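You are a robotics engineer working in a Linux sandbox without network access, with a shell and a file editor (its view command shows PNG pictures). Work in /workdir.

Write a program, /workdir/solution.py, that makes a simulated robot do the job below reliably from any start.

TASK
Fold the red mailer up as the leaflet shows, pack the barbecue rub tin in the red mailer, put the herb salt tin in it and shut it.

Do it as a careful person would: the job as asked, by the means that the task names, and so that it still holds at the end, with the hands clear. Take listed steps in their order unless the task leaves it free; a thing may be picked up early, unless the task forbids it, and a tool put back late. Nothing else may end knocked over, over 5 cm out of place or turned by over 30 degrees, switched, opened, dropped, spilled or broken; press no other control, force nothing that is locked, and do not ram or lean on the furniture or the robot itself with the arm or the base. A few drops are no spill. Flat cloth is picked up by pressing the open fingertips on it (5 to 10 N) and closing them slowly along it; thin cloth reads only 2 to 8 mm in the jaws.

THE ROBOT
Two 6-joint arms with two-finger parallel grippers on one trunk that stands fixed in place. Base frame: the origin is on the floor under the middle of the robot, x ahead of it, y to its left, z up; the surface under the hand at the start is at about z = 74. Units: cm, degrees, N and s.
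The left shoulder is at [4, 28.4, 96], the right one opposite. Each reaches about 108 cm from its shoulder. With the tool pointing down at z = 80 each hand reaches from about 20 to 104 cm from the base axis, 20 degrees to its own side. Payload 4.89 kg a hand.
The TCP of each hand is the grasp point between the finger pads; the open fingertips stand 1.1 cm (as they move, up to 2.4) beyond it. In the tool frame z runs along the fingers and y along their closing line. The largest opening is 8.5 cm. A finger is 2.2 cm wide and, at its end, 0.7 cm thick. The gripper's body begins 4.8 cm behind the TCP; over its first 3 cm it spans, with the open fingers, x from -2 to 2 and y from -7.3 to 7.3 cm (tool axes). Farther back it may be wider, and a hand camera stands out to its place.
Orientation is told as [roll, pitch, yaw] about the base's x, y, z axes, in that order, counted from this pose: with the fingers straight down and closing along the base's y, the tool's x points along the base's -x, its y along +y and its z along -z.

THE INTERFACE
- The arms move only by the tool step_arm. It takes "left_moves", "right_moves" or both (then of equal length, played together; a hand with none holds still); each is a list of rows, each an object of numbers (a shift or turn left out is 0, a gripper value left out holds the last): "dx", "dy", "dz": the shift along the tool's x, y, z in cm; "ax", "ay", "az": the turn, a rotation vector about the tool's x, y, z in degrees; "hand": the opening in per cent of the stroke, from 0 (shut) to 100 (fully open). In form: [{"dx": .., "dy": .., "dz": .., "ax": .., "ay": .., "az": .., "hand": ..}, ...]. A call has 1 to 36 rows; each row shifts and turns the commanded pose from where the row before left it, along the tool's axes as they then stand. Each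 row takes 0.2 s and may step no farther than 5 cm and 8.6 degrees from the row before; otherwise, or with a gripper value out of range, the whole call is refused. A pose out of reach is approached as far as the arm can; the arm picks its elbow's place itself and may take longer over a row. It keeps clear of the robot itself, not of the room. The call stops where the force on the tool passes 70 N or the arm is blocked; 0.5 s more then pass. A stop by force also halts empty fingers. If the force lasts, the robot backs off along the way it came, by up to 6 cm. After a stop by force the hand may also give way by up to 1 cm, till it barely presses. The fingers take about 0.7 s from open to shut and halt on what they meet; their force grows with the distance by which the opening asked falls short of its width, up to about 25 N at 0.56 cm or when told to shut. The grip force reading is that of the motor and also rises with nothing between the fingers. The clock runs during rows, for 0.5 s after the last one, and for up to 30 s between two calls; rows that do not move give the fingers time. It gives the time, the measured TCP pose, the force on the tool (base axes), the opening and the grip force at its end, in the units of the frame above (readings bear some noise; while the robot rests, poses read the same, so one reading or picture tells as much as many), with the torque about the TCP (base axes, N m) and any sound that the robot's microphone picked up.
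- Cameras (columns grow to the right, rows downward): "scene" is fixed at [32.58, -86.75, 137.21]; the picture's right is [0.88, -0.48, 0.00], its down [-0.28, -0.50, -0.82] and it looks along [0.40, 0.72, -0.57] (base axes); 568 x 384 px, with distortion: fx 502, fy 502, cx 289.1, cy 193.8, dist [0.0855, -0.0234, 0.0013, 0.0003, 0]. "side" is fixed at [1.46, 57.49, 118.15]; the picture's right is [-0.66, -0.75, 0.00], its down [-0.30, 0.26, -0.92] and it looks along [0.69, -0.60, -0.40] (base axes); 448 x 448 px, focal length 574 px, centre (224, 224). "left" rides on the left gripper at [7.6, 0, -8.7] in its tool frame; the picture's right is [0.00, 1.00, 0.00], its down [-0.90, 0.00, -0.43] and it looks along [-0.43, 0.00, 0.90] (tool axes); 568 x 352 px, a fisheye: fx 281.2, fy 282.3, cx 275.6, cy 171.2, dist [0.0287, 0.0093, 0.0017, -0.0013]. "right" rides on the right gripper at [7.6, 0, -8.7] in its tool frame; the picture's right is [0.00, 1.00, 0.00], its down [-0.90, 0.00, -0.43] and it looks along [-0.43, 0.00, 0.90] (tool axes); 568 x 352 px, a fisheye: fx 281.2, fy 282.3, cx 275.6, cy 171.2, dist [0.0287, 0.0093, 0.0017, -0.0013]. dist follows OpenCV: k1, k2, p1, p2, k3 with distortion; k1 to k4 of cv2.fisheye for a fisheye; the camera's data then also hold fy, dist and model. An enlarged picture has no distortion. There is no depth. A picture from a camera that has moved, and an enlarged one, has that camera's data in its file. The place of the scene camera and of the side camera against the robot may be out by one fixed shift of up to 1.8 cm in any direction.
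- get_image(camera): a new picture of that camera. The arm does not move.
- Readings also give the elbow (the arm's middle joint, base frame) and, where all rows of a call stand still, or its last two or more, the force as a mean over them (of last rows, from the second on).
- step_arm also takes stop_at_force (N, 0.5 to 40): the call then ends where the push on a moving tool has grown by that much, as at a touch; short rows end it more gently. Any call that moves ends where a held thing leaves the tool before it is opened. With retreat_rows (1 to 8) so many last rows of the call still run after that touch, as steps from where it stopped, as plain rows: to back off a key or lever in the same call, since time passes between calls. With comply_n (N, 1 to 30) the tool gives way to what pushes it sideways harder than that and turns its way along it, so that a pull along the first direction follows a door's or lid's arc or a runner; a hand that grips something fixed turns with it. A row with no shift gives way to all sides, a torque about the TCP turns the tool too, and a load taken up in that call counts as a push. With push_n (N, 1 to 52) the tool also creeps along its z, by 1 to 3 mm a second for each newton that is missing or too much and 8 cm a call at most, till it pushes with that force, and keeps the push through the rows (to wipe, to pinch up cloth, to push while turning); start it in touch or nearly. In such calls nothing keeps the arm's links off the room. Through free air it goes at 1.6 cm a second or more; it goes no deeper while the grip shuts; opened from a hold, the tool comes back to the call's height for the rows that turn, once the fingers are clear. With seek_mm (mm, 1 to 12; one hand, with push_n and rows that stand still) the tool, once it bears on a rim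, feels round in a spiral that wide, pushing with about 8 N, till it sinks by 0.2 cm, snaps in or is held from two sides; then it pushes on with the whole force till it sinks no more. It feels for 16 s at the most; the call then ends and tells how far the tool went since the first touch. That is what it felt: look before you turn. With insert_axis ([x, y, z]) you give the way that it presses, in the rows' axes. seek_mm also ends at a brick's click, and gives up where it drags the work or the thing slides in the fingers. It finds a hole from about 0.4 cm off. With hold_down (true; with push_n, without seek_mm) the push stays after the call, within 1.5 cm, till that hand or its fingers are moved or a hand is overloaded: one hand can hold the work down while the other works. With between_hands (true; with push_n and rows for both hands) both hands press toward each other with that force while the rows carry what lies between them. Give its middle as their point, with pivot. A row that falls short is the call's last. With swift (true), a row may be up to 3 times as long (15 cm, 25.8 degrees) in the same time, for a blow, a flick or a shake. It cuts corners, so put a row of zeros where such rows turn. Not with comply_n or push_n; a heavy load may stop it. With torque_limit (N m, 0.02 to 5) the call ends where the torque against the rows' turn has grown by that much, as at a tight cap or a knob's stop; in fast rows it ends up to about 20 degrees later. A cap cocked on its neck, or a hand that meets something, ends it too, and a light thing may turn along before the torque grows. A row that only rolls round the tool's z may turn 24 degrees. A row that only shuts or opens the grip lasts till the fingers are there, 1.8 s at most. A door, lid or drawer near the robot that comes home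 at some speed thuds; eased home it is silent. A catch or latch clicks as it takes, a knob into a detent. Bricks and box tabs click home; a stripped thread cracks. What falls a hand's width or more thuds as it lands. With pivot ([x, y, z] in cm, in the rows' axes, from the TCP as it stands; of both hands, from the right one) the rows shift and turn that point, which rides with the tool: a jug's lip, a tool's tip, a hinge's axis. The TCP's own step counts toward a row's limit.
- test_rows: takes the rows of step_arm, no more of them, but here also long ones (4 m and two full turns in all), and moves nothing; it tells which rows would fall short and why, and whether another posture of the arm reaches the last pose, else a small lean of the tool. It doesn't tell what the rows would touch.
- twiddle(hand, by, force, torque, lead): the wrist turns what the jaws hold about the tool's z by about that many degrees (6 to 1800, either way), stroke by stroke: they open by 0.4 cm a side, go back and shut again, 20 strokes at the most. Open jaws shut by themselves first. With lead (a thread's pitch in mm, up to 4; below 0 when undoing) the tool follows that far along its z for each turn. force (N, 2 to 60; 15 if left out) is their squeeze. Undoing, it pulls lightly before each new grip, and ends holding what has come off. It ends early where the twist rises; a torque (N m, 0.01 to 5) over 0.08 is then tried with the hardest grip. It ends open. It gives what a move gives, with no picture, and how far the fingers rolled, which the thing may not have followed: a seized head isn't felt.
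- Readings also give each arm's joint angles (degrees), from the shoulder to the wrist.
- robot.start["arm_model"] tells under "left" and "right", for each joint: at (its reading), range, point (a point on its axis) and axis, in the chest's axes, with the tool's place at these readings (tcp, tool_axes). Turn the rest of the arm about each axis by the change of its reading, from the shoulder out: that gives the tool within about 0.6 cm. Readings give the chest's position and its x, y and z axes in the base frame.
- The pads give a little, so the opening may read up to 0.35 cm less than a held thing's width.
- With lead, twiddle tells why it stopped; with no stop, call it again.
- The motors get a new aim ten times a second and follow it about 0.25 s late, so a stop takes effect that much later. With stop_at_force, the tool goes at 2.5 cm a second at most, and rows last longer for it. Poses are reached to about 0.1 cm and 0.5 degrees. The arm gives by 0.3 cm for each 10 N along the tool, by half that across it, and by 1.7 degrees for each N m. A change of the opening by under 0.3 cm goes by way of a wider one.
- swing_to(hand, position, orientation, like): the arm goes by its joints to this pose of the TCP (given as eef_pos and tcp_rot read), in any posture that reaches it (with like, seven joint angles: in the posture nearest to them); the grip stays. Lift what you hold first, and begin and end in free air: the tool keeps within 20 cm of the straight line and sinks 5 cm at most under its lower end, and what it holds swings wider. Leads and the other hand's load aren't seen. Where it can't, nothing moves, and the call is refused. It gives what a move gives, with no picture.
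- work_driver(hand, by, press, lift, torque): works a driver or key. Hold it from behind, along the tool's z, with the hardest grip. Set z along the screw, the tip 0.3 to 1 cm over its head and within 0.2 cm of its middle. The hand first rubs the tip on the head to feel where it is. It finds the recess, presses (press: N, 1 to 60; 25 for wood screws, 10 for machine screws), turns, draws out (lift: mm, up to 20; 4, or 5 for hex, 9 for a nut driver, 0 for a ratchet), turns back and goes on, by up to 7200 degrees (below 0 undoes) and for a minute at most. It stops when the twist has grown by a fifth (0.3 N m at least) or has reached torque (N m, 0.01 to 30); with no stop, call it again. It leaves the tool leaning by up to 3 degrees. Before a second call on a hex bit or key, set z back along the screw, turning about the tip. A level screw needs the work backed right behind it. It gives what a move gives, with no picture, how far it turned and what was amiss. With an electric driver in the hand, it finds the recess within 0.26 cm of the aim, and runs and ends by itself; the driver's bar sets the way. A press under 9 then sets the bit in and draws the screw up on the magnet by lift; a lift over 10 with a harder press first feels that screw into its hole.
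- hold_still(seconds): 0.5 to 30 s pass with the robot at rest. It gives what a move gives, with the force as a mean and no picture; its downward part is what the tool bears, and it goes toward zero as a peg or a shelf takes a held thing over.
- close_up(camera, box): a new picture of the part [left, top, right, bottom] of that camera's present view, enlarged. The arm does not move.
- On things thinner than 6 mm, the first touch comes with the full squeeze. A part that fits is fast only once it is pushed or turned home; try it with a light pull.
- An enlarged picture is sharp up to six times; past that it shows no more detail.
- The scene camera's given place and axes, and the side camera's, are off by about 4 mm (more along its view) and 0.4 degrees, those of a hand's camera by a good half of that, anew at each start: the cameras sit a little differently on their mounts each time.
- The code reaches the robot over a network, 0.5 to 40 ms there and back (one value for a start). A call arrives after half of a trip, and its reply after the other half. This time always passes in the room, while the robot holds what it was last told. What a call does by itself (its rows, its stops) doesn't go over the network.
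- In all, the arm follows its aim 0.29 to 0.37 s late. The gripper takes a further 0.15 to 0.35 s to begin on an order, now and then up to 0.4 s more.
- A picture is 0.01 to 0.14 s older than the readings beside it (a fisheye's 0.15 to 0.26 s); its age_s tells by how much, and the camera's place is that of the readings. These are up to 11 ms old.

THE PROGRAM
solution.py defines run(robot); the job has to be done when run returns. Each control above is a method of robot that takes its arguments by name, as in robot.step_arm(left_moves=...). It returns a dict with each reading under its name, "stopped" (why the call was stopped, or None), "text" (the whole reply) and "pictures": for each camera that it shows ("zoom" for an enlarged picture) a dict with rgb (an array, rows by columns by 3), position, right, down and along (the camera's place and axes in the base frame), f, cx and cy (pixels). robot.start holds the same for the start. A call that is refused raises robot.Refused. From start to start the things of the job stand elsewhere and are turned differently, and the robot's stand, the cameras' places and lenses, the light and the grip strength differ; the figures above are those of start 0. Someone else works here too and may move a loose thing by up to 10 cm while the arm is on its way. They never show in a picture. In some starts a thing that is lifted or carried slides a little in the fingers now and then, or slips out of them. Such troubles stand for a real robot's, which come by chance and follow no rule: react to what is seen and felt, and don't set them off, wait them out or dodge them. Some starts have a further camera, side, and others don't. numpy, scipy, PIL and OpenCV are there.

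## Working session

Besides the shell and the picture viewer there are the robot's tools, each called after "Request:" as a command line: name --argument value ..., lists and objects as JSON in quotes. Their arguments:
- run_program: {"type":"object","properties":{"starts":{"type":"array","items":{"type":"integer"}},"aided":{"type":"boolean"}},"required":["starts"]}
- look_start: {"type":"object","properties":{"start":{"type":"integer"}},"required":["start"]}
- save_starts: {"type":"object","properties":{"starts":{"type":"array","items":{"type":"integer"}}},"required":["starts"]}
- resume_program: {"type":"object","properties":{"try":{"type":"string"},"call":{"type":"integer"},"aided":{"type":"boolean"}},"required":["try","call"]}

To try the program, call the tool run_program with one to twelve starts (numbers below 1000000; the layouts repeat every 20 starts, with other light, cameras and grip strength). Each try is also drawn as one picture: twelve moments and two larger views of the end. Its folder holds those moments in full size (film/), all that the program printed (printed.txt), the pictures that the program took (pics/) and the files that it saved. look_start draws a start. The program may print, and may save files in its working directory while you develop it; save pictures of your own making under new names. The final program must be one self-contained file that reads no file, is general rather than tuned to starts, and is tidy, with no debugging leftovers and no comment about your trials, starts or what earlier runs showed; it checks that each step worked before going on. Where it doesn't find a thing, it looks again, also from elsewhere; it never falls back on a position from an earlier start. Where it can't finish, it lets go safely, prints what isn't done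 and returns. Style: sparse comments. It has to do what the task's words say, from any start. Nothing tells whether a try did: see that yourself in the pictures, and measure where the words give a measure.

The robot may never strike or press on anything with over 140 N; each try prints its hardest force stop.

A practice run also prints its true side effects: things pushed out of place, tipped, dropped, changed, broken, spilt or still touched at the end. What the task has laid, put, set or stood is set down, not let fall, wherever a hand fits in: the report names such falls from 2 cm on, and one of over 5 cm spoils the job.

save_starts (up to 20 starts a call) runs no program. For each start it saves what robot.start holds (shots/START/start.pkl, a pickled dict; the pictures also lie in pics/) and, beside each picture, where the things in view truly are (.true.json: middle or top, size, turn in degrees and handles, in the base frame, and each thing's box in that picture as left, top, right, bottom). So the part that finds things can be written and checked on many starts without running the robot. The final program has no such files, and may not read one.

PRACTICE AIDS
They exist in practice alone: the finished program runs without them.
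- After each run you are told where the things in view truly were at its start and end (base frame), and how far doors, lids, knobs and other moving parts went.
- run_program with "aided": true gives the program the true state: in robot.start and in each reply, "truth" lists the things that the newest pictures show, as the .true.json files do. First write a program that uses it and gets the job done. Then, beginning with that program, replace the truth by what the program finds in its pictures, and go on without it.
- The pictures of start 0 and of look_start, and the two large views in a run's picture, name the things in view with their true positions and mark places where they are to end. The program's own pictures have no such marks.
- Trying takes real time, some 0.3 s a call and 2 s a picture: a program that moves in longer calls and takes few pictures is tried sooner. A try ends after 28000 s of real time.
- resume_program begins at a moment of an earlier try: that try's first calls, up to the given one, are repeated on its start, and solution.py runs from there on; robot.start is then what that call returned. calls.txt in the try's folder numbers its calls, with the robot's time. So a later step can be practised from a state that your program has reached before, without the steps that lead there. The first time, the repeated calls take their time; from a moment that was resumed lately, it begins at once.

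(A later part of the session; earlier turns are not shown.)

Request:
run_program --starts '[35002,36001,37003,38008,39011,40013,41014,42017,43019,44000,45006,46022]'

```text
start 35002: the program ran to its end; ended at 651 s after 326 calls; force stops 0; side effects: none; picture: runs/059_start35002/film.png
truly, at the start (base frame, cm): red mailer middle [51.5, 11.4, 74.1], turned -160.0 degrees; barbecue rub tin middle [57.7, 32.1, 74.9], turned -6.0 degrees; red mailer inside top [51.6, 11.0, 74.3], turned -160.0 degrees; herb salt tin middle [57.9, -33.4, 74.9], turned 23.0 degrees; red mailer tuck flap middle [60.3, -12.8, 74.1], turned to -0.0 degrees (shut 90.0, open 0.0); red mailer left front ear middle [60.2, 23.8, 74.1], turned to -0.0 degrees (shut 90.0, open 0.0); red mailer right lid wing middle [46.6, -9.0, 74.1], turned to 0.0 degrees (shut 90.0, open 0.0); red mailer lid middle [57.4, -5.0, 74.1], turned to -0.0 degrees (shut 90.0, open 0.0); pusher middle [60.5, 65.0, 78.0], turned -96.0 degrees; mailer leaflet middle [81.1, -39.5, 87.3], turned -91.0 degrees; red mailer left wall top middle [67.4, 17.2, 74.1], turned to 0.0 degrees (shut 90.0, open 0.0); red mailer left inner wall middle [70.6, 18.4, 74.1], turned to 0.0 degrees (shut 90.0, open 0.0); red mailer front wall middle [48.5, 19.6, 74.1], turned to 0.0 degrees (shut 90.0, open 0.0); red mailer left outer wall middle [64.1, 16.0, 74.1], turned to -0.0 degrees (shut 90.0, open 0.0); red mailer left lid wing middle [68.3, -1.1, 74.1], turned to 0.0 degrees (shut 90.0, open 0.0); red mailer right back ear middle [42.7, -1.0, 74.1], turned to 0.0 degrees (shut 90.0, open 0.0)
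truly, at the end (base frame, cm): red mailer middle [53.2, 0.5, 74.1], turned -89.0 degrees; barbecue rub tin middle [53.1, 5.4, 75.2], turned 2.0 degrees; red mailer inside top [53.6, 0.5, 74.3], turned -89.0 degrees; herb salt tin middle [53.6, -2.0, 75.2], turned 2.0 degrees; red mailer right wall top middle [53.4, -9.5, 80.5], turned to 87.0 degrees (shut 90.0, open 0.0); red mailer left wall top middle [52.9, 10.6, 80.5], turned to 88.3 degrees (shut 90.0, open 0.0); red mailer right outer wall middle [53.4, -9.8, 77.3], turned to 89.6 degrees (shut 90.0, open 0.0); red mailer left outer wall middle [52.9, 10.9, 77.3], turned to 89.6 degrees (shut 90.0, open 0.0); red mailer left back ear middle [56.0, 10.6, 77.1], turned to 89.5 degrees (shut 90.0, open 0.0); red mailer right back ear middle [56.5, -9.4, 77.1], turned to 89.5 degrees (shut 90.0, open 0.0); red mailer right lid wing middle [53.4, -8.7, 78.0], turned to 89.0 degrees (shut 90.0, open 0.0); red mailer left lid wing middle [53.0, 9.8, 78.0], turned to 89.0 degrees (shut 90.0, open 0.0); red mailer right inner wall middle [53.4, -9.1, 77.4], turned to 92.3 degrees (shut 90.0, open 0.0); red mailer left inner wall middle [52.9, 10.2, 77.4], turned to 91.0 degrees (shut 90.0, open 0.0); red mailer right front ear middle [50.2, -9.6, 77.2], turned to 89.5 degrees (shut 90.0, open 0.0); red mailer left front ear middle [49.7, 10.5, 77.2], turned to 89.5 degrees (shut 90.0, open 0.0)
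truly, parts that move: red mailer tuck flap turns from 90 (shut) to 0 (open) degrees: -0 at the start, -23.6 to 111 on the way, 89.1 at the end; red mailer left front ear turns from 90 (shut) to 0 (open) degrees: -0 at the start, -45.2 to 152.1 on the way, 89.5 at the end; red mailer right lid wing turns from 90 (shut) to 0 (open) degrees: 0 at the start, 0 to 147.7 on the way, 89 at the end; red mailer lid turns from 90 (shut) to 0 (open) degrees: -0 at the start, -50.5 to 90.5 on the way, 90.5 at the end; red mailer left wall top turns from 90 (shut) to 0 (open) degrees: 0 at the start, 0 to 99.5 on the way, 88.3 at the end; red mailer left inner wall turns from 90 (shut) to 0 (open) degrees: 0 at the start, 0 to 104.6 on the way, 91 at the end; red mailer front wall turns from 90 (shut) to 0 (open) degrees: 0 at the start, 0 to 151.1 on the way, 88.5 at the end; red mailer left outer wall turns from 90 (shut) to 0 (open) degrees: -0 at the start, -0.1 to 90.4 on the way, 89.6 at the end
Both tins are packed and the mailer is shut.

start 36001: the program ran to its end; ended at 673 s after 331 calls; force stops 0; side effects: none; picture: runs/059_start36001/film.png
truly, at the start (base frame, cm): red mailer middle [69.5, -5.7, 74.1], turned -174.0 degrees; barbecue rub tin middle [65.1, 28.7, 74.9], turned -156.0 degrees; red mailer inside top [69.5, -6.1, 74.3], turned -174.0 degrees; herb salt tin middle [78.8, -40.3, 74.9], turned 120.0 degrees; red mailer right lid wing middle [59.8, -24.3, 74.1], turned to 0.0 degrees (shut 90.0, open 0.0); red mailer tuck flap middle [72.2, -31.3, 74.1], turned to -0.0 degrees (shut 90.0, open 0.0); red mailer lid middle [71.3, -23.1, 74.1], turned to -0.0 degrees (shut 90.0, open 0.0); red mailer right back ear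 middle [57.9, -15.7, 74.1], turned to 0.0 degrees (shut 90.0, open 0.0); red mailer right front ear middle [56.1, 1.6, 74.1], turned to -0.0 degrees (shut 90.0, open 0.0); red mailer back wall middle [70.4, -14.5, 74.1], turned to -0.0 degrees (shut 90.0, open 0.0); red mailer front wall middle [68.6, 3.0, 74.1], turned to 0.0 degrees (shut 90.0, open 0.0); red mailer right outer wall middle [56.0, -7.2, 74.1], turned to -0.0 degrees (shut 90.0, open 0.0); red mailer right wall top middle [52.6, -7.5, 74.1], turned to -0.0 degrees (shut 90.0, open 0.0); red mailer right inner wall middle [49.2, -7.9, 74.1], turned to -0.0 degrees (shut 90.0, open 0.0); red mailer left lid wing middle [82.8, -21.9, 74.1], turned to 0.0 degrees (shut 90.0, open 0.0); red mailer left back ear middle [82.8, -13.1, 74.1], turned to 0.0 degrees (shut 90.0, open 0.0)
truly, at the end (base frame, cm): red mailer middle [58.0, 0.3, 74.1], turned -91.0 degrees; barbecue rub tin middle [57.7, 5.3, 75.2], turned 179.0 degrees; red mailer inside top [58.4, 0.3, 74.3], turned -91.0 degrees; herb salt tin middle [57.6, -2.4, 75.2], turned 179.0 degrees; red mailer left wall top middle [58.2, 10.3, 80.5], turned to 81.8 degrees (shut 90.0, open 0.0); red mailer right wall top middle [57.7, -9.7, 80.5], turned to 85.6 degrees (shut 90.0, open 0.0); red mailer left outer wall middle [58.2, 10.6, 77.3], turned to 89.6 degrees (shut 90.0, open 0.0); red mailer left back ear middle [61.3, 10.2, 77.1], turned to 89.5 degrees (shut 90.0, open 0.0); red mailer right outer wall middle [57.7, -10.1, 77.3], turned to 89.6 degrees (shut 90.0, open 0.0); red mailer left lid wing middle [58.2, 9.5, 78.0], turned to 89.0 degrees (shut 90.0, open 0.0); red mailer left inner wall middle [58.2, 9.9, 77.4], turned to 97.5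 degrees (shut 90.0, open 0.0); red mailer right back ear middle [60.8, -9.8, 77.1], turned to 89.5 degrees (shut 90.0, open 0.0); red mailer right lid wing middle [57.8, -9.0, 78.0], turned to 89.0 degrees (shut 90.0, open 0.0); red mailer left front ear middle [55.0, 10.4, 77.2], turned to 89.5 degrees (shut 90.0, open 0.0); red mailer right inner wall middle [57.7, -9.3, 77.4], turned to 93.8 degrees (shut 90.0, open 0.0); red mailer right front ear middle [54.5, -9.6, 77.2], turned to 89.5 degrees (shut 90.0, open 0.0)
truly, parts that move: red mailer right lid wing turns from 90 (shut) to 0 (open) degrees: 0 at the start, 0 to 149.3 on the way, 89 at the end; red mailer tuck flap turns from 90 (shut) to 0 (open) degrees: -0 at the start, -23.8 to 113.3 on the way, 89.2 at the end; red mailer lid turns from 90 (shut) to 0 (open) degrees: -0 at the start, -48.6 to 90.4 on the way, 90.4 at the end; red mailer right back ear turns from 90 (shut) to 0 (open) degrees: 0 at the start, -21.1 to 151.9 on the way, 89.5 at the end; red mailer right front ear turns from 90 (shut) to 0 (open) degrees: -0 at the start, -39.6 to 152.6 on the way, 89.5 at the end; red mailer back wall turns from 90 (shut) to 0 (open) degrees: -0 at the start, -0 to 144.1 on the way, 91.2 at the end; red mailer front wall turns from 90 (shut) to 0 (open) degrees: 0 at the start, 0 to 149.8 on the way, 88.1 at the end; red mailer right outer wall turns from 90 (shut) to 0 (open) degrees: -0 at the start, -0.1 to 90.4 on the way, 89.6 at the end
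Both tins are packed and the mailer is shut.

start 37003: the program ran to its end; ended at 652 s after 331 calls; force stops 0; side effects: none; picture: runs/059_start37003/film.png
truly, at the start (base frame, cm): red mailer middle [55.0, -6.8, 74.1], turned -157.0 degrees; barbecue rub tin middle [75.6, 20.0, 74.9], turned 163.0 degrees; red mailer inside top [55.1, -7.2, 74.3], turned -157.0 degrees; herb salt tin middle [69.7, -36.8, 74.9], turned 42.0 degrees; red mailer tuck flap middle [64.9, -30.6, 74.1], turned to -0.0 degrees (shut 90.0, open 0.0); red mailer lid middle [61.7, -22.9, 74.1], turned to -0.0 degrees (shut 90.0, open 0.0); red mailer right lid wing middle [51.1, -27.4, 74.1], turned to 0.0 degrees (shut 90.0, open 0.0); red mailer left front ear middle [63.1, 6.0, 74.1], turned to -0.0 degrees (shut 90.0, open 0.0); red mailer front wall middle [51.6, 1.2, 74.1], turned to 0.0 degrees (shut 90.0, open 0.0); red mailer left lid wing middle [72.3, -18.5, 74.1], turned to 0.0 degrees (shut 90.0, open 0.0); red mailer back wall middle [58.4, -15.0, 74.1], turned to -0.0 degrees (shut 90.0, open 0.0); red mailer right back ear middle [46.8, -19.7, 74.1], turned to 0.0 degrees (shut 90.0, open 0.0); red mailer left outer wall middle [67.4, -1.6, 74.1], turned to -0.0 degrees (shut 90.0, open 0.0); red mailer left back ear middle [69.8, -10.0, 74.1], turned to 0.0 degrees (shut 90.0, open 0.0); red mailer left wall top middle [70.6, -0.3, 74.1], turned to 0.0 degrees (shut 90.0, open 0.0); mailer leaflet middle [93.4, -41.6, 87.3], turned -90.0 degrees
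truly, at the end (base frame, cm): red mailer middle [58.4, 0.2, 74.1], turned -91.0 degrees; barbecue rub tin middle [58.3, 5.4, 75.2], turned 179.0 degrees; red mailer inside top [58.8, 0.2, 74.3], turned -91.0 degrees; herb salt tin middle [58.3, -2.2, 75.2], turned -1.0 degrees; red mailer left wall top middle [58.6, 10.3, 80.5], turned to 89.0 degrees (shut 90.0, open 0.0); red mailer right wall top middle [58.1, -9.8, 80.5], turned to 82.7 degrees (shut 90.0, open 0.0); red mailer left outer wall middle [58.6, 10.6, 77.3], turned to 89.6 degrees (shut 90.0, open 0.0); red mailer right outer wall middle [58.1, -10.1, 77.3], turned to 89.6 degrees (shut 90.0, open 0.0); red mailer right back ear middle [61.2, -9.8, 77.1], turned to 89.5 degrees (shut 90.0, open 0.0); red mailer left back ear middle [61.7, 10.2, 77.1], turned to 89.5 degrees (shut 90.0, open 0.0); red mailer left lid wing middle [58.6, 9.5, 78.0], turned to 89.0 degrees (shut 90.0, open 0.0); red mailer left inner wall middle [58.6, 9.9, 77.4], turned to 90.3 degrees (shut 90.0, open 0.0); red mailer right lid wing middle [58.2, -9.0, 78.0], turned to 89.0 degrees (shut 90.0, open 0.0); red mailer right inner wall middle [58.1, -9.4, 77.4], turned to 96.5 degrees (shut 90.0, open 0.0); red mailer left front ear middle [55.4, 10.3, 77.2], turned to 89.5 degrees (shut 90.0, open 0.0); red mailer right front ear middle [54.9, -9.7, 77.2], turned to 89.5 degrees (shut 90.0, open 0.0)
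truly, parts that move: red mailer tuck flap turns from 90 (shut) to 0 (open) degrees: -0 at the start, -24 to 109.9 on the way, 89.7 at the end; red mailer lid turns from 90 (shut) to 0 (open) degrees: -0 at the start, -46.8 to 89.9 on the way, 89.9 at the end; red mailer right lid wing turns from 90 (shut) to 0 (open) degrees: 0 at the start, -0.1 to 147.7 on the way, 89 at the end; red mailer left front ear turns from 90 (shut) to 0 (open) degrees: -0 at the start, -47.3 to 152.6 on the way, 89.5 at the end; red mailer front wall turns from 90 (shut) to 0 (open) degrees: 0 at the start, 0 to 151.7 on the way, 88.8 at the end; red mailer left lid wing turns from 90 (shut) to 0 (open) degrees: 0 at the start, 0 to 145.5 on the way, 89 at the end; red mailer back wall turns from 90 (shut) to 0 (open) degrees: -0 at the start, -0.1 to 142.7 on the way, 91.2 at the end; red mailer right back ear turns from 90 (shut) to 0 (open) degrees: 0 at the start, -17.3 to 152 on the way, 89.5 at the end
Both tins are packed and the mailer is shut.

start 38008: the program ran to its end; ended at 789 s after 361 calls; force stops 0; side effects: none; picture: runs/059_start38008/film.png
truly, at the start (base frame, cm): red mailer middle [61.3, 6.5, 74.1], turned -104.0 degrees; barbecue rub tin middle [77.1, 29.3, 74.9], turned -129.0 degrees; red mailer inside top [61.7, 6.4, 74.3], turned -104.0 degrees; herb salt tin middle [83.6, -24.1, 74.9], turned 41.0 degrees; red mailer left front ear middle [55.8, 20.7, 74.1], turned to -0.0 degrees (shut 90.0, open 0.0); red mailer left outer wall middle [64.4, 19.6, 74.1], turned to -0.0 degrees (shut 90.0, open 0.0); red mailer front wall middle [52.7, 8.5, 74.1], turned to 0.0 degrees (shut 90.0, open 0.0); red mailer left wall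 top middle [65.3, 23.0, 74.1], turned to 0.0 degrees (shut 90.0, open 0.0); red mailer left inner wall middle [66.1, 26.3, 74.1], turned to 0.0 degrees (shut 90.0, open 0.0); red mailer left back ear middle [72.6, 16.6, 74.1], turned to 0.0 degrees (shut 90.0, open 0.0); red mailer back wall middle [69.8, 4.4, 74.1], turned to -0.0 degrees (shut 90.0, open 0.0); red mailer right front ear middle [49.9, -3.6, 74.1], turned to -0.0 degrees (shut 90.0, open 0.0); red mailer right outer wall middle [58.1, -6.6, 74.1], turned to -0.0 degrees (shut 90.0, open 0.0)
truly, at the end (base frame, cm): red mailer middle [58.0, 0.6, 74.1], turned -89.0 degrees; barbecue rub tin middle [57.7, 5.7, 75.2], turned -179.0 degrees; red mailer inside top [58.4, 0.6, 74.3], turned -89.0 degrees; herb salt tin middle [58.2, -1.9, 75.2], turned 2.0 degrees; red mailer left wall top middle [57.8, 10.6, 80.5], turned to 87.1 degrees (shut 90.0, open 0.0); red mailer right wall top middle [58.2, -9.5, 80.5], turned to 84.8 degrees (shut 90.0, open 0.0); red mailer left outer wall middle [57.8, 10.9, 77.3], turned to 89.6 degrees (shut 90.0, open 0.0); red mailer left back ear middle [60.9, 10.6, 77.1], turned to 89.5 degrees (shut 90.0, open 0.0); red mailer right outer wall middle [58.2, -9.8, 77.3], turned to 89.6 degrees (shut 90.0, open 0.0); red mailer left lid wing middle [57.9, 9.8, 78.1], turned to 89.0 degrees (shut 90.0, open 0.0); red mailer left inner wall middle [57.8, 10.2, 77.4], turned to 92.3 degrees (shut 90.0, open 0.0); red mailer right back ear middle [61.3, -9.4, 77.1], turned to 89.5 degrees (shut 90.0, open 0.0); red mailer right lid wing middle [58.2, -8.7, 78.1], turned to 89.6 degrees (shut 90.0, open 0.0); red mailer right inner wall middle [58.2, -9.1, 77.4], turned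 to 94.6 degrees (shut 90.0, open 0.0); red mailer left front ear middle [54.6, 10.5, 77.2], turned to 89.5 degrees (shut 90.0, open 0.0); red mailer right front ear middle [55.0, -9.5, 77.2], turned to 89.5 degrees (shut 90.0, open 0.0)
truly, parts that move: red mailer left front ear turns from 90 (shut) to 0 (open) degrees: -0 at the start, -54.8 to 152.8 on the way, 89.5 at the end; red mailer left outer wall turns from 90 (shut) to 0 (open) degrees: -0 at the start, -0.1 to 90.4 on the way, 89.6 at the end; red mailer front wall turns from 90 (shut) to 0 (open) degrees: 0 at the start, 0 to 153.8 on the way, 88.3 at the end; red mailer left wall top turns from 90 (shut) to 0 (open) degrees: 0 at the start, 0 to 99.5 on the way, 87.1 at the end; red mailer left inner wall turns from 90 (shut) to 0 (open) degrees: 0 at the start, 0 to 109.5 on the way, 92.3 at the end; red mailer left back ear turns from 90 (shut) to 0 (open) degrees: 0 at the start, -17.4 to 151.8 on the way, 89.5 at the end; red mailer back wall turns from 90 (shut) to 0 (open) degrees: -0 at the start, -0.1 to 142.7 on the way, 91.2 at the end; red mailer right front ear turns from 90 (shut) to 0 (open) degrees: -0 at the start, -54.8 to 152.6 on the way, 89.5 at the end
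Both tins are packed and the mailer is shut.

start 39011: the program ran to its end; ended at 689 s after 340 calls; force stops 1, the hardest at 70 N; side effects: none; picture: runs/059_start39011/film.png
truly, at the start (base frame, cm): red mailer middle [65.9, 5.5, 74.1], turned 129.0 degrees; barbecue rub tin middle [78.7, 39.2, 74.9], turned -121.0 degrees; red mailer inside top [65.6, 5.2, 74.3], turned 129.0 degrees; herb salt tin middle [65.9, -23.6, 74.9], turned -55.0 degrees; red mailer left lid wing middle [59.5, -14.5, 74.1], turned to 0.0 degrees (shut 90.0, open 0.0); red mailer left back ear middle [67.0, -9.7, 74.1], turned to 0.0 degrees (shut 90.0, open 0.0); red mailer lid middle [52.3, -5.5, 74.1], turned to -0.0 degrees (shut 90.0, open 0.0); red mailer tuck flap middle [45.9, -10.6, 74.1], turned to -0.0 degrees (shut 90.0, open 0.0); red mailer back wall middle [59.1, -0.1, 74.1], turned to -0.0 degrees (shut 90.0, open 0.0); red mailer left outer wall middle [74.4, -5.1, 74.1], turned to -0.0 degrees (shut 90.0, open 0.0); red mailer left wall top middle [76.6, -7.8, 74.1], turned to 0.0 degrees (shut 90.0, open 0.0); red mailer left inner wall middle [78.7, -10.5, 74.1], turned to 0.0 degrees (shut 90.0, open 0.0); red mailer right front ear middle [64.9, 20.6, 74.1], turned to -0.0 degrees (shut 90.0, open 0.0); red mailer right wall top middle [55.3, 18.7, 74.1], turned to 0.0 degrees (shut 90.0, open 0.0); red mailer right inner wall middle [53.2, 21.4, 74.1], turned to 0.0 degrees (shut 90.0, open 0.0); red mailer right outer wall middle [57.5, 16.0, 74.1], turned to -0.0 degrees (shut 90.0, open 0.0)
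truly, at the end (base frame, cm): red mailer middle [58.6, 0.1, 74.1], turned -90.0 degrees; barbecue rub tin middle [58.7, 5.3, 75.2], turned 179.0 degrees; red mailer inside top [59.0, 0.1, 74.3], turned -90.0 degrees; herb salt tin middle [59.2, -2.5, 75.2], turned 0.0 degrees; red mailer left wall top middle [58.6, 10.1, 80.5], turned to 89.5 degrees (shut 90.0, open 0.0); red mailer right wall top middle [58.5, -9.9, 80.5], turned to 89.3 degrees (shut 90.0, open 0.0); red mailer left outer wall middle [58.6, 10.5, 77.3], turned to 89.6 degrees (shut 90.0, open 0.0); red mailer left back ear middle [61.7, 10.1, 77.1], turned to 89.5 degrees (shut 90.0, open 0.0); red mailer left lid wing middle [58.7, 9.4, 78.0], turned to 89.0 degrees (shut 90.0, open 0.0); red mailer right outer wall middle [58.5, -10.2, 77.3], turned to 89.6 degrees (shut 90.0, open 0.0); red mailer left inner wall middle [58.6, 9.8, 77.4], turned to 89.9 degrees (shut 90.0, open 0.0); red mailer right back ear middle [61.6, -9.9, 77.1], turned to 89.5 degrees (shut 90.0, open 0.0); red mailer right lid wing middle [58.5, -9.1, 78.0], turned to 89.0 degrees (shut 90.0, open 0.0); red mailer left front ear middle [55.4, 10.2, 77.3], turned to 89.5 degrees (shut 90.0, open 0.0); red mailer right inner wall middle [58.5, -9.5, 77.4], turned to 90.0 degrees (shut 90.0, open 0.0); red mailer right front ear middle [55.3, -9.9, 77.3], turned to 89.5 degrees (shut 90.0, open 0.0)
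truly, parts that move: red mailer left lid wing turns from 90 (shut) to 0 (open) degrees: 0 at the start, 0 to 146.1 on the way, 89 at the end; red mailer left back ear turns from 90 (shut) to 0 (open) degrees: 0 at the start, -17 to 152.1 on the way, 89.5 at the end; red mailer lid turns from 90 (shut) to 0 (open) degrees: -0 at the start, -46.7 to 89.7 on the way, 89.7 at the end; red mailer tuck flap turns from 90 (shut) to 0 (open) degrees: -0 at the start, -23.1 to 112.8 on the way, 89.9 at the end; red mailer back wall turns from 90 (shut) to 0 (open) degrees: -0 at the start, -0.1 to 142.6 on the way, 91.2 at the end; red mailer left outer wall turns from 90 (shut) to 0 (open) degrees: -0 at the start, -0.1 to 90.4 on the way, 89.6 at the end; red mailer left wall top turns from 90 (shut) to 0 (open) degrees: 0 at the start, 0 to 99.2 on the way, 89.5 at the end; red mailer left inner wall turns from 90 (shut) to 0 (open) degrees: 0 at the start, 0 to 108.9 on the way, 89.9 at the end
Both tins are packed and the mailer is shut.

start 40013: the program ran to its end; ended at 671 s after 320 calls; force stops 0; side effects: none; picture: runs/059_start40013/film.png
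truly, at the start (base frame, cm): red mailer middle [62.6, -5.7, 74.1], turned -28.0 degrees; barbecue rub tin middle [62.9, 39.2, 74.9], turned -59.0 degrees; red mailer inside top [62.8, -5.4, 74.3], turned -28.0 degrees; herb salt tin middle [64.2, -31.7, 74.9], turned 95.0 degrees; red mailer tuck flap middle [74.8, 16.9, 74.1], turned to -0.0 degrees (shut 90.0, open 0.0); red mailer left lid wing middle [60.7, 15.1, 74.1], turned to 0.0 degrees (shut 90.0, open 0.0); red mailer lid middle [70.8, 9.6, 74.1], turned to -0.0 degrees (shut 90.0, open 0.0); red mailer right front ear middle [69.5, -19.3, 74.1], turned to -0.0 degrees (shut 90.0, open 0.0); red mailer left back ear middle [55.7, 7.8, 74.1], turned to 0.0 degrees (shut 90.0, open 0.0); red mailer back wall middle [66.8, 2.0, 74.1], turned to -0.0 degrees (shut 90.0, open 0.0); red mailer right lid wing middle [81.0, 4.2, 74.1], turned to 0.0 degrees (shut 90.0, open 0.0); red mailer right inner wall middle [80.6, -15.4, 74.1], turned to 0.0 degrees (shut 90.0, open 0.0); red mailer right wall top middle [77.5, -13.8, 74.1], turned to 0.0 degrees (shut 90.0, open 0.0); mailer leaflet middle [101.0, -27.2, 87.3], turned -93.0 degrees; red mailer right outer wall middle [74.5, -12.1, 74.1], turned to -0.0 degrees (shut 90.0, open 0.0); red mailer front wall middle [58.4, -13.5, 74.1], turned to 0.0 degrees (shut 90.0, open 0.0)
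truly, at the end (base frame, cm): red mailer middle [58.3, -0.3, 74.1], turned -91.0 degrees; barbecue rub tin middle [58.3, 4.8, 75.2], turned -1.0 degrees; red mailer inside top [58.7, -0.3, 74.3], turned -91.0 degrees; herb salt tin middle [58.7, -2.7, 75.2], turned 178.0 degrees; red mailer right wall top middle [58.1, -10.3, 80.5], turned to 86.0 degrees (shut 90.0, open 0.0); red mailer left wall top middle [58.6, 9.7, 80.5], turned to 86.2 degrees (shut 90.0, open 0.0); red mailer right outer wall middle [58.1, -10.7, 77.3], turned to 89.6 degrees (shut 90.0, open 0.0); red mailer right back ear middle [61.2, -10.4, 77.1], turned to 89.5 degrees (shut 90.0, open 0.0); red mailer left outer wall middle [58.6, 10.0, 77.3], turned to 89.6 degrees (shut 90.0, open 0.0); red mailer left back ear middle [61.7, 9.6, 77.1], turned to 89.5 degrees (shut 90.0, open 0.0); red mailer right lid wing middle [58.2, -9.6, 78.0], turned to 89.0 degrees (shut 90.0, open 0.0); red mailer right inner wall middle [58.1, -10.0, 77.4], turned to 93.4 degrees (shut 90.0, open 0.0); red mailer left lid wing middle [58.6, 8.9, 78.0], turned to 89.0 degrees (shut 90.0, open 0.0); red mailer left inner wall middle [58.6, 9.3, 77.4], turned to 93.1 degrees (shut 90.0, open 0.0); red mailer right front ear middle [54.9, -10.3, 77.2], turned to 89.5 degrees (shut 90.0, open 0.0); red mailer left front ear middle [55.4, 9.8, 77.2], turned to 89.5 degrees (shut 90.0, open 0.0)
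truly, parts that move: red mailer tuck flap turns from 90 (shut) to 0 (open) degrees: -0 at the start, -25.7 to 110.3 on the way, 89.7 at the end; red mailer left lid wing turns from 90 (shut) to 0 (open) degrees: 0 at the start, 0 to 147 on the way, 89 at the end; red mailer lid turns from 90 (shut) to 0 (open) degrees: -0 at the start, -45.7 to 89.9 on the way, 89.9 at the end; red mailer right front ear turns from 90 (shut) to 0 (open) degrees: -0 at the start, -41.7 to 152.2 on the way, 89.5 at the end; red mailer left back ear turns from 90 (shut) to 0 (open) degrees: 0 at the start, -18.3 to 151.9 on the way, 89.5 at the end; red mailer back wall turns from 90 (shut) to 0 (open) degrees: -0 at the start, -0.1 to 143 on the way, 91.2 at the end; red mailer right lid wing turns from 90 (shut) to 0 (open) degrees: 0 at the start, 0 to 146.9 on the way, 89 at the end; red mailer right inner wall turns from 90 (shut) to 0 (open) degrees: 0 at the start, 0 to 106.5 on the way, 93.4 at the end
Both tins are packed and the mailer is shut.

start 41014: the program ran to its end; ended at 657 s after 315 calls; force stops 0; side effects: none; picture: runs/059_start41014/film.png
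truly, at the start (base frame, cm): red mailer middle [58.7, 15.0, 74.1], turned -155.0 degrees; barbecue rub tin middle [59.3, 34.0, 74.9], turned -34.0 degrees; red mailer inside top [58.9, 14.7, 74.3], turned -155.0 degrees; herb salt tin middle [64.5, -27.6, 74.9], turned -111.0 degrees; red mailer left front ear middle [66.4, 28.1, 74.1], turned to -0.0 degrees (shut 90.0, open 0.0); red mailer tuck flap middle [69.5, -8.3, 74.1], turned to -0.0 degrees (shut 90.0, open 0.0); red mailer front wall middle [55.0, 23.0, 74.1], turned to 0.0 degrees (shut 90.0, open 0.0); red mailer right lid wing middle [55.6, -5.7, 74.1], turned to 0.0 degrees (shut 90.0, open 0.0); red mailer lid middle [66.0, -0.8, 74.1], turned to -0.0 degrees (shut 90.0, open 0.0); red mailer left outer wall middle [70.9, 20.7, 74.1], turned to -0.0 degrees (shut 90.0, open 0.0); mailer leaflet middle [92.8, -26.6, 87.3], turned -95.0 degrees; red mailer left wall top middle [74.1, 22.2, 74.1], turned to 0.0 degrees (shut 90.0, open 0.0); red mailer left inner wall middle [77.2, 23.6, 74.1], turned to 0.0 degrees (shut 90.0, open 0.0); red mailer right back ear middle [51.0, 1.9, 74.1], turned to 0.0 degrees (shut 90.0, open 0.0); red mailer right front ear middle [43.7, 17.6, 74.1], turned to -0.0 degrees (shut 90.0, open 0.0); red mailer back wall middle [62.4, 7.0, 74.1], turned to -0.0 degrees (shut 90.0, open 0.0)
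truly, at the end (base frame, cm): red mailer middle [57.6, 0.4, 74.1], turned -92.0 degrees; barbecue rub tin middle [57.6, 5.6, 75.2], turned -1.0 degrees; red mailer inside top [58.0, 0.4, 74.3], turned -92.0 degrees; herb salt tin middle [57.8, -1.9, 75.2], turned 178.0 degrees; red mailer left wall top middle [57.9, 10.4, 80.5], turned to 88.7 degrees (shut 90.0, open 0.0); red mailer right wall top middle [57.2, -9.6, 80.5], turned to 84.0 degrees (shut 90.0, open 0.0); red mailer left outer wall middle [57.9, 10.8, 77.3], turned to 89.6 degrees (shut 90.0, open 0.0); red mailer right outer wall middle [57.2, -9.9, 77.3], turned to 89.6 degrees (shut 90.0, open 0.0); red mailer right back ear middle [60.3, -9.7, 77.1], turned to 89.5 degrees (shut 90.0, open 0.0); red mailer left back ear middle [61.0, 10.3, 77.1], turned to 89.5 degrees (shut 90.0, open 0.0); red mailer left lid wing middle [57.9, 9.7, 78.0], turned to 89.0 degrees (shut 90.0, open 0.0); red mailer right lid wing middle [57.3, -8.8, 78.0], turned to 89.0 degrees (shut 90.0, open 0.0); red mailer left inner wall middle [57.9, 10.1, 77.4], turned to 90.6 degrees (shut 90.0, open 0.0); red mailer right inner wall middle [57.3, -9.2, 77.4], turned to 95.3 degrees (shut 90.0, open 0.0); red mailer left front ear middle [54.7, 10.5, 77.2], turned to 89.5 degrees (shut 90.0, open 0.0); red mailer right front ear middle [54.0, -9.5, 77.2], turned to 89.5 degrees (shut 90.0, open 0.0)
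truly, parts that move: red mailer left front ear turns from 90 (shut) to 0 (open) degrees: -0 at the start, -30.4 to 152.8 on the way, 89.5 at the end; red mailer tuck flap turns from 90 (shut) to 0 (open) degrees: -0 at the start, -33.7 to 111.6 on the way, 89.7 at the end; red mailer front wall turns from 90 (shut) to 0 (open) degrees: 0 at the start, 0 to 147.6 on the way, 89 at the end; red mailer right lid wing turns from 90 (shut) to 0 (open) degrees: 0 at the start, 0 to 146.3 on the way, 89 at the end; red mailer lid turns from 90 (shut) to 0 (open) degrees: -0 at the start, -47 to 89.9 on the way, 89.9 at the end; red mailer left outer wall turns from 90 (shut) to 0 (open) degrees: -0 at the start, -0.1 to 90.4 on the way, 89.6 at the end; red mailer left wall top turns from 90 (shut) to 0 (open) degrees: 0 at the start, 0 to 99.4 on the way, 88.7 at the end; red mailer left inner wall turns from 90 (shut) to 0 (open) degrees: 0 at the start, 0 to 108.9 on the way, 90.6 at the end
Both tins are packed and the mailer is shut.

start 42017: the program ran to its end; ended at 755 s after 356 calls; force stops 0; side effects: none; picture: runs/059_start42017/film.png
truly, at the start (base frame, cm): red mailer middle [55.4, -6.6, 74.1], turned -77.0 degrees; barbecue rub tin middle [55.9, 35.2, 74.9], turned 57.0 degrees; red mailer inside top [55.8, -6.5, 74.3], turned -77.0 degrees; herb salt tin middle [46.2, -33.2, 74.9], turned -5.0 degrees; red mailer right inner wall middle [60.1, -26.4, 74.1], turned to 0.0 degrees (shut 90.0, open 0.0); red mailer left inner wall middle [50.8, 13.3, 74.1], turned to 0.0 degrees (shut 90.0, open 0.0); red mailer right wall top middle [59.3, -23.1, 74.1], turned to 0.0 degrees (shut 90.0, open 0.0); red mailer left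 wall top middle [51.6, 10.0, 74.1], turned to 0.0 degrees (shut 90.0, open 0.0); red mailer left outer wall middle [52.4, 6.6, 74.1], turned to -0.0 degrees (shut 90.0, open 0.0); red mailer right outer wall middle [58.5, -19.7, 74.1], turned to -0.0 degrees (shut 90.0, open 0.0); red mailer left back ear middle [61.1, 7.6, 74.1], turned to 0.0 degrees (shut 90.0, open 0.0); red mailer right front ear middle [49.8, -20.7, 74.1], turned to -0.0 degrees (shut 90.0, open 0.0); red mailer left front ear middle [44.2, 3.7, 74.1], turned to -0.0 degrees (shut 90.0, open 0.0); red mailer right back ear middle [66.7, -16.8, 74.1], turned to 0.0 degrees (shut 90.0, open 0.0); red mailer left lid wing middle [69.9, 8.6, 74.1], turned to 0.0 degrees (shut 90.0, open 0.0); red mailer right lid wing middle [75.1, -13.8, 74.1], turned to 0.0 degrees (shut 90.0, open 0.0)
truly, at the end (base frame, cm): red mailer middle [56.6, 0.5, 74.1], turned -91.0 degrees; barbecue rub tin middle [56.9, 5.5, 75.2], turned -3.0 degrees; red mailer inside top [57.0, 0.5, 74.3], turned -91.0 degrees; herb salt tin middle [56.5, -2.1, 75.2], turned -1.0 degrees; red mailer left wall top middle [56.8, 10.5, 80.5], turned to 84.7 degrees (shut 90.0, open 0.0); red mailer right wall top middle [56.5, -9.6, 80.5], turned to 85.7 degrees (shut 90.0, open 0.0); red mailer left outer wall middle [56.8, 10.8, 77.3], turned to 89.6 degrees (shut 90.0, open 0.0); red mailer left back ear middle [59.9, 10.4, 77.1], turned to 89.5 degrees (shut 90.0, open 0.0); red mailer left lid wing middle [56.8, 9.7, 78.0], turned to 89.0 degrees (shut 90.0, open 0.0); red mailer left inner wall middle [56.8, 10.1, 77.4], turned to 94.6 degrees (shut 90.0, open 0.0); red mailer right outer wall middle [56.5, -9.9, 77.3],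 turned to 89.6 degrees (shut 90.0, open 0.0); red mailer left front ear middle [53.6, 10.5, 77.2], turned to 89.5 degrees (shut 90.0, open 0.0); red mailer right back ear middle [59.5, -9.6, 77.1], turned to 89.5 degrees (shut 90.0, open 0.0); red mailer right lid wing middle [56.5, -8.8, 78.0], turned to 89.0 degrees (shut 90.0, open 0.0); red mailer right inner wall middle [56.5, -9.2, 77.4], turned to 93.6 degrees (shut 90.0, open 0.0); red mailer right front ear middle [53.2, -9.5, 77.2], turned to 89.5 degrees (shut 90.0, open 0.0)
truly, parts that move: red mailer right inner wall turns from 90 (shut) to 0 (open) degrees: 0 at the start, 0 to 109.7 on the way, 93.6 at the end; red mailer left inner wall turns from 90 (shut) to 0 (open) degrees: 0 at the start, 0 to 108.5 on the way, 94.6 at the end; red mailer right wall top turns from 90 (shut) to 0 (open) degrees: 0 at the start, 0 to 99.5 on the way, 85.7 at the end; red mailer left wall top turns from 90 (shut) to 0 (open) degrees: 0 at the start, 0 to 99.4 on the way, 84.7 at the end; red mailer left outer wall turns from 90 (shut) to 0 (open) degrees: -0 at the start, -0.1 to 90.4 on the way, 89.6 at the end; red mailer right outer wall turns from 90 (shut) to 0 (open) degrees: -0 at the start, -0.1 to 90.4 on the way, 89.6 at the end; red mailer left back ear turns from 90 (shut) to 0 (open) degrees: 0 at the start, -16.6 to 151.9 on the way, 89.5 at the end; red mailer right front ear turns from 90 (shut) to 0 (open) degrees: -0 at the start, -52 to 152.3 on the way, 89.5 at the end
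Both tins are packed and the mailer is shut.

start 43019: the program ran to its end; ended at 717 s after 364 calls; force stops 0; side effects: none; picture: runs/059_start43019/film.png
truly, at the start (base frame, cm): red mailer middle [76.3, -1.4, 74.1], turned 168.0 degrees; barbecue rub tin middle [80.9, 21.3, 74.9], turned 43.0 degrees; red mailer inside top [76.2, -1.8, 74.3], turned 168.0 degrees; herb salt tin middle [69.8, -41.1, 74.9], turned 72.0 degrees; red mailer right front ear middle [65.9, 9.7, 74.1], turned to -0.0 degrees (shut 90.0, open 0.0); red mailer right wall top middle [59.7, 2.2, 74.1], turned to 0.0 degrees (shut 90.0, open 0.0); red mailer right inner wall middle [56.3, 2.9, 74.1], turned to 0.0 degrees (shut 90.0, open 0.0); red mailer right outer wall middle [63.1, 1.5, 74.1], turned to -0.0 degrees (shut 90.0, open 0.0); red mailer front wall middle [78.1, 7.2, 74.1], turned to 0.0 degrees (shut 90.0, open 0.0); red mailer tuck flap middle [70.9, -26.5, 74.1], turned to -0.0 degrees (shut 90.0, open 0.0); red mailer right back ear middle [62.3, -7.2, 74.1], turned to 0.0 degrees (shut 90.0, open 0.0); red mailer lid middle [72.6, -18.4, 74.1], turned to -0.0 degrees (shut 90.0, open 0.0); red mailer right lid wing middle [61.4, -16.1, 74.1], turned to 0.0 degrees (shut 90.0, open 0.0); red mailer back wall middle [74.5, -10.0, 74.1], turned to -0.0 degrees (shut 90.0, open 0.0); red mailer left lid wing middle [83.9, -20.9, 74.1], turned to 0.0 degrees (shut 90.0, open 0.0); red mailer left front ear middle [90.3, 4.5, 74.1], turned to -0.0 degrees (shut 90.0, open 0.0)
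truly, at the end (base frame, cm): red mailer middle [60.3, 0.6, 74.1], turned -88.0 degrees; barbecue rub tin middle [60.3, 5.6, 75.2], turned 2.0 degrees; red mailer inside top [60.7, 0.6, 74.3], turned -88.0 degrees; herb salt tin middle [60.5, -2.1, 75.2], turned 2.0 degrees; red mailer right wall top middle [60.6, -9.4, 80.5], turned to 85.2 degrees (shut 90.0, open 0.0); red mailer left wall top middle [60.0, 10.6, 80.5], turned to 89.4 degrees (shut 90.0, open 0.0); red mailer right outer wall middle [60.6, -9.7, 77.3], turned to 89.6 degrees (shut 90.0, open 0.0); red mailer left outer wall middle [60.0, 10.9, 77.3], turned to 89.6 degrees (shut 90.0, open 0.0); red mailer left back ear middle [63.1, 10.7, 77.1], turned to 89.5 degrees (shut 90.0, open 0.0); red mailer right back ear middle [63.7, -9.3, 77.1], turned to 89.5 degrees (shut 90.0, open 0.0); red mailer right lid wing middle [60.6, -8.6, 78.0], turned to 89.0 degrees (shut 90.0, open 0.0); red mailer right inner wall middle [60.6, -9.0, 77.4], turned to 94.1 degrees (shut 90.0, open 0.0); red mailer left lid wing middle [60.1, 9.8, 78.0], turned to 89.0 degrees (shut 90.0, open 0.0); red mailer left inner wall middle [60.1, 10.2, 77.4], turned to 90.0 degrees (shut 90.0, open 0.0); red mailer right front ear middle [57.4, -9.5, 77.2], turned to 89.5 degrees (shut 90.0, open 0.0); red mailer left front ear middle [56.8, 10.5, 77.2], turned to 89.5 degrees (shut 90.0, open 0.0)
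truly, parts that move: red mailer right front ear turns from 90 (shut) to 0 (open) degrees: -0 at the start, -53.5 to 152.4 on the way, 89.5 at the end; red mailer right wall top turns from 90 (shut) to 0 (open) degrees: 0 at the start, 0 to 99.5 on the way, 85.2 at the end; red mailer right inner wall turns from 90 (shut) to 0 (open) degrees: 0 at the start, 0 to 107.2 on the way, 94.1 at the end; red mailer right outer wall turns from 90 (shut) to 0 (open) degrees: -0 at the start, -0.1 to 90.4 on the way, 89.6 at the end; red mailer front wall turns from 90 (shut) to 0 (open) degrees: 0 at the start, 0 to 153.4 on the way, 88.8 at the end; red mailer tuck flap turns from 90 (shut) to 0 (open) degrees: -0 at the start, -29.6 to 114.6 on the way, 89.7 at the end; red mailer right back ear turns from 90 (shut) to 0 (open) degrees: 0 at the start, -17.5 to 151.5 on the way, 89.5 at the end; red mailer lid turns from 90 (shut) to 0 (open) degrees: -0 at the start, -48.3 to 89.9 on the way, 89.9 at the end
Both tins are packed and the mailer is shut.

start 44000: the program ran to its end; ended at 719 s after 355 calls; force stops 0; side effects: none; picture: runs/059_start44000/film.png
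truly, at the start (base frame, cm): red mailer middle [63.5, -1.7, 74.1], turned 67.0 degrees; barbecue rub tin middle [73.7, 25.8, 74.9], turned 17.0 degrees; red mailer inside top [63.1, -1.6, 74.3], turned 67.0 degrees; herb salt tin middle [64.8, -34.4, 74.9], turned 94.0 degrees; red mailer left front ear middle [66.6, -16.6, 74.1], turned to -0.0 degrees (shut 90.0, open 0.0); red mailer left inner wall middle [55.5, -20.5, 74.1], turned to 0.0 degrees (shut 90.0, open 0.0); red mailer left wall top middle [56.9, -17.4, 74.1], turned to 0.0 degrees (shut 90.0, open 0.0); red mailer left outer wall middle [58.2, -14.2, 74.1], turned to -0.0 degrees (shut 90.0, open 0.0); red mailer front wall middle [71.6, -5.1, 74.1], turned to 0.0 degrees (shut 90.0, open 0.0); red mailer left back ear middle [50.6, -9.9, 74.1], turned to 0.0 degrees (shut 90.0, open 0.0); red mailer right inner wall middle [71.4, 17.1, 74.1], turned to 0.0 degrees (shut 90.0, open 0.0); red mailer right back ear middle [60.3, 13.2, 74.1], turned to 0.0 degrees (shut 90.0, open 0.0); red mailer right wall top middle [70.1, 13.9, 74.1], turned to 0.0 degrees (shut 90.0, open 0.0); red mailer right lid wing middle [51.9, 15.7, 74.1], turned to 0.0 degrees (shut 90.0, open 0.0); red mailer right outer wall middle [68.7, 10.7, 74.1], turned to -0.0 degrees (shut 90.0, open 0.0); mailer leaflet middle [99.1, -33.7, 87.3], turned -85.0 degrees
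truly, at the end (base frame, cm): red mailer middle [56.4, -0.4, 74.1], turned -91.0 degrees; barbecue rub tin middle [56.3, 4.7, 75.2], turned -2.0 degrees; red mailer inside top [56.8, -0.4, 74.3], turned -91.0 degrees; herb salt tin middle [56.6, -3.1, 75.2], turned 179.0 degrees; red mailer left wall top middle [56.6, 9.6, 80.5], turned to 87.1 degrees (shut 90.0, open 0.0); red mailer right wall top middle [56.2, -10.4, 80.5], turned to 84.7 degrees (shut 90.0, open 0.0); red mailer left outer wall middle [56.6, 10.0, 77.3], turned to 89.6 degrees (shut 90.0, open 0.0); red mailer left back ear middle [59.7, 9.6, 77.1], turned to 89.5 degrees (shut 90.0, open 0.0); red mailer left lid wing middle [56.6, 8.9, 78.0], turned to 89.0 degrees (shut 90.0, open 0.0); red mailer left inner wall middle [56.6, 9.3, 77.4], turned to 92.2 degrees (shut 90.0, open 0.0); red mailer right outer wall middle [56.2, -10.7, 77.3], turned to 89.6 degrees (shut 90.0, open 0.0); red mailer right back ear middle [59.3, -10.4, 77.1], turned to 89.5 degrees (shut 90.0, open 0.0); red mailer left front ear middle [53.4, 9.7, 77.2], turned to 89.5 degrees (shut 90.0, open 0.0); red mailer right lid wing middle [56.2, -9.6, 78.0], turned to 89.0 degrees (shut 90.0, open 0.0); red mailer right inner wall middle [56.2, -10.0, 77.4], turned to 94.6 degrees (shut 90.0, open 0.0); red mailer right front ear middle [53.0, -10.3, 77.2], turned to 89.5 degrees (shut 90.0, open 0.0)
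truly, parts that move: red mailer left front ear turns from 90 (shut) to 0 (open) degrees: -0 at the start, -49.5 to 153.3 on the way, 89.5 at the end; red mailer left inner wall turns from 90 (shut) to 0 (open) degrees: 0 at the start, 0 to 109.4 on the way, 92.2 at the end; red mailer left wall top turns from 90 (shut) to 0 (open) degrees: 0 at the start, 0 to 99.3 on the way, 87.1 at the end; red mailer left outer wall turns from 90 (shut) to 0 (open) degrees: -0 at the start, -0.7 to 90.4 on the way, 89.6 at the end; red mailer front wall turns from 90 (shut) to 0 (open) degrees: 0 at the start, 0 to 152.3 on the way, 88.1 at the end; red mailer left back ear turns from 90 (shut) to 0 (open) degrees: 0 at the start, -17.5 to 150.9 on the way, 89.5 at the end; red mailer right inner wall turns from 90 (shut) to 0 (open) degrees: 0 at the start, 0 to 102.5 on the way, 94.6 at the end; red mailer right back ear turns from 90 (shut) to 0 (open) degrees: 0 at the start, -17.5 to 150.7 on the way, 89.5 at the end
Both tins are packed and the mailer is shut.

start 45006: the program ran to its end; ended at 652 s after 304 calls; force stops 0; side effects: none; picture: runs/059_start45006/film.png
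truly, at the start (base frame, cm): red mailer middle [76.0, -17.8, 74.1], turned 38.0 degrees; barbecue rub tin middle [67.6, 15.7, 74.9], turned 169.0 degrees; red mailer inside top [75.8, -17.5, 74.3], turned 38.0 degrees; herb salt tin middle [60.1, -42.5, 74.9], turned -59.0 degrees; red mailer tuck flap middle [60.3, 2.6, 74.1], turned to -0.0 degrees (shut 90.0, open 0.0); red mailer lid middle [65.4, -4.0, 74.1], turned to -0.0 degrees (shut 90.0, open 0.0); red mailer left inner wall middle [59.8, -30.3, 74.1], turned to 0.0 degrees (shut 90.0, open 0.0); red mailer left wall top middle [62.6, -28.2, 74.1], turned to 0.0 degrees (shut 90.0, open 0.0); red mailer left lid wing middle [56.2, -11.0, 74.1], turned to 0.0 degrees (shut 90.0, open 0.0); red mailer right lid wing middle [74.5, 3.1, 74.1], turned to 0.0 degrees (shut 90.0, open 0.0); red mailer left outer wall middle [65.3, -26.1, 74.1], turned to -0.0 degrees (shut 90.0, open 0.0); red mailer left back ear middle [60.8, -18.6, 74.1], turned to 0.0 degrees (shut 90.0, open 0.0); red mailer back wall middle [70.6, -10.8, 74.1], turned to -0.0 degrees (shut 90.0, open 0.0); red mailer left front ear middle [71.4, -32.3, 74.1], turned to -0.0 degrees (shut 90.0, open 0.0); red mailer right back ear middle [80.6, -3.3, 74.1], turned to 0.0 degrees (shut 90.0, open 0.0); red mailer front wall middle [81.4, -24.8, 74.1], turned to 0.0 degrees (shut 90.0, open 0.0)
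truly, at the end (base frame, cm): red mailer middle [59.4, -1.0, 74.1], turned -91.0 degrees; barbecue rub tin middle [59.1, 4.0, 75.2], turned 178.0 degrees; red mailer inside top [59.8, -1.0, 74.3], turned -91.0 degrees; herb salt tin middle [59.5, -3.6, 75.2], turned -1.0 degrees; red mailer left wall top middle [59.6, 9.0, 80.5], turned to 88.4 degrees (shut 90.0, open 0.0); red mailer right wall top middle [59.3, -11.0, 80.5], turned to 87.3 degrees (shut 90.0, open 0.0); red mailer left outer wall middle [59.6, 9.4, 77.3], turned to 89.6 degrees (shut 90.0, open 0.0); red mailer left back ear middle [62.6, 9.0, 77.1], turned to 89.5 degrees (shut 90.0, open 0.0); red mailer left lid wing middle [59.6, 8.2, 78.0], turned to 89.0 degrees (shut 90.0, open 0.0); red mailer left inner wall middle [59.5, 8.6, 77.4], turned to 91.0 degrees (shut 90.0, open 0.0); red mailer right outer wall middle [59.3, -11.3, 77.3], turned to 89.6 degrees (shut 90.0, open 0.0); red mailer right back ear middle [62.4, -11.0, 77.1], turned to 89.5 degrees (shut 90.0, open 0.0); red mailer left front ear middle [56.3, 9.1, 77.2], turned to 89.5 degrees (shut 90.0, open 0.0); red mailer right lid wing middle [59.3, -10.2, 78.0], turned to 89.0 degrees (shut 90.0, open 0.0); red mailer right inner wall middle [59.3, -10.6, 77.4], turned to 92.1 degrees (shut 90.0, open 0.0); red mailer right front ear middle [56.1, -11.0, 77.2], turned to 89.5 degrees (shut 90.0, open 0.0)
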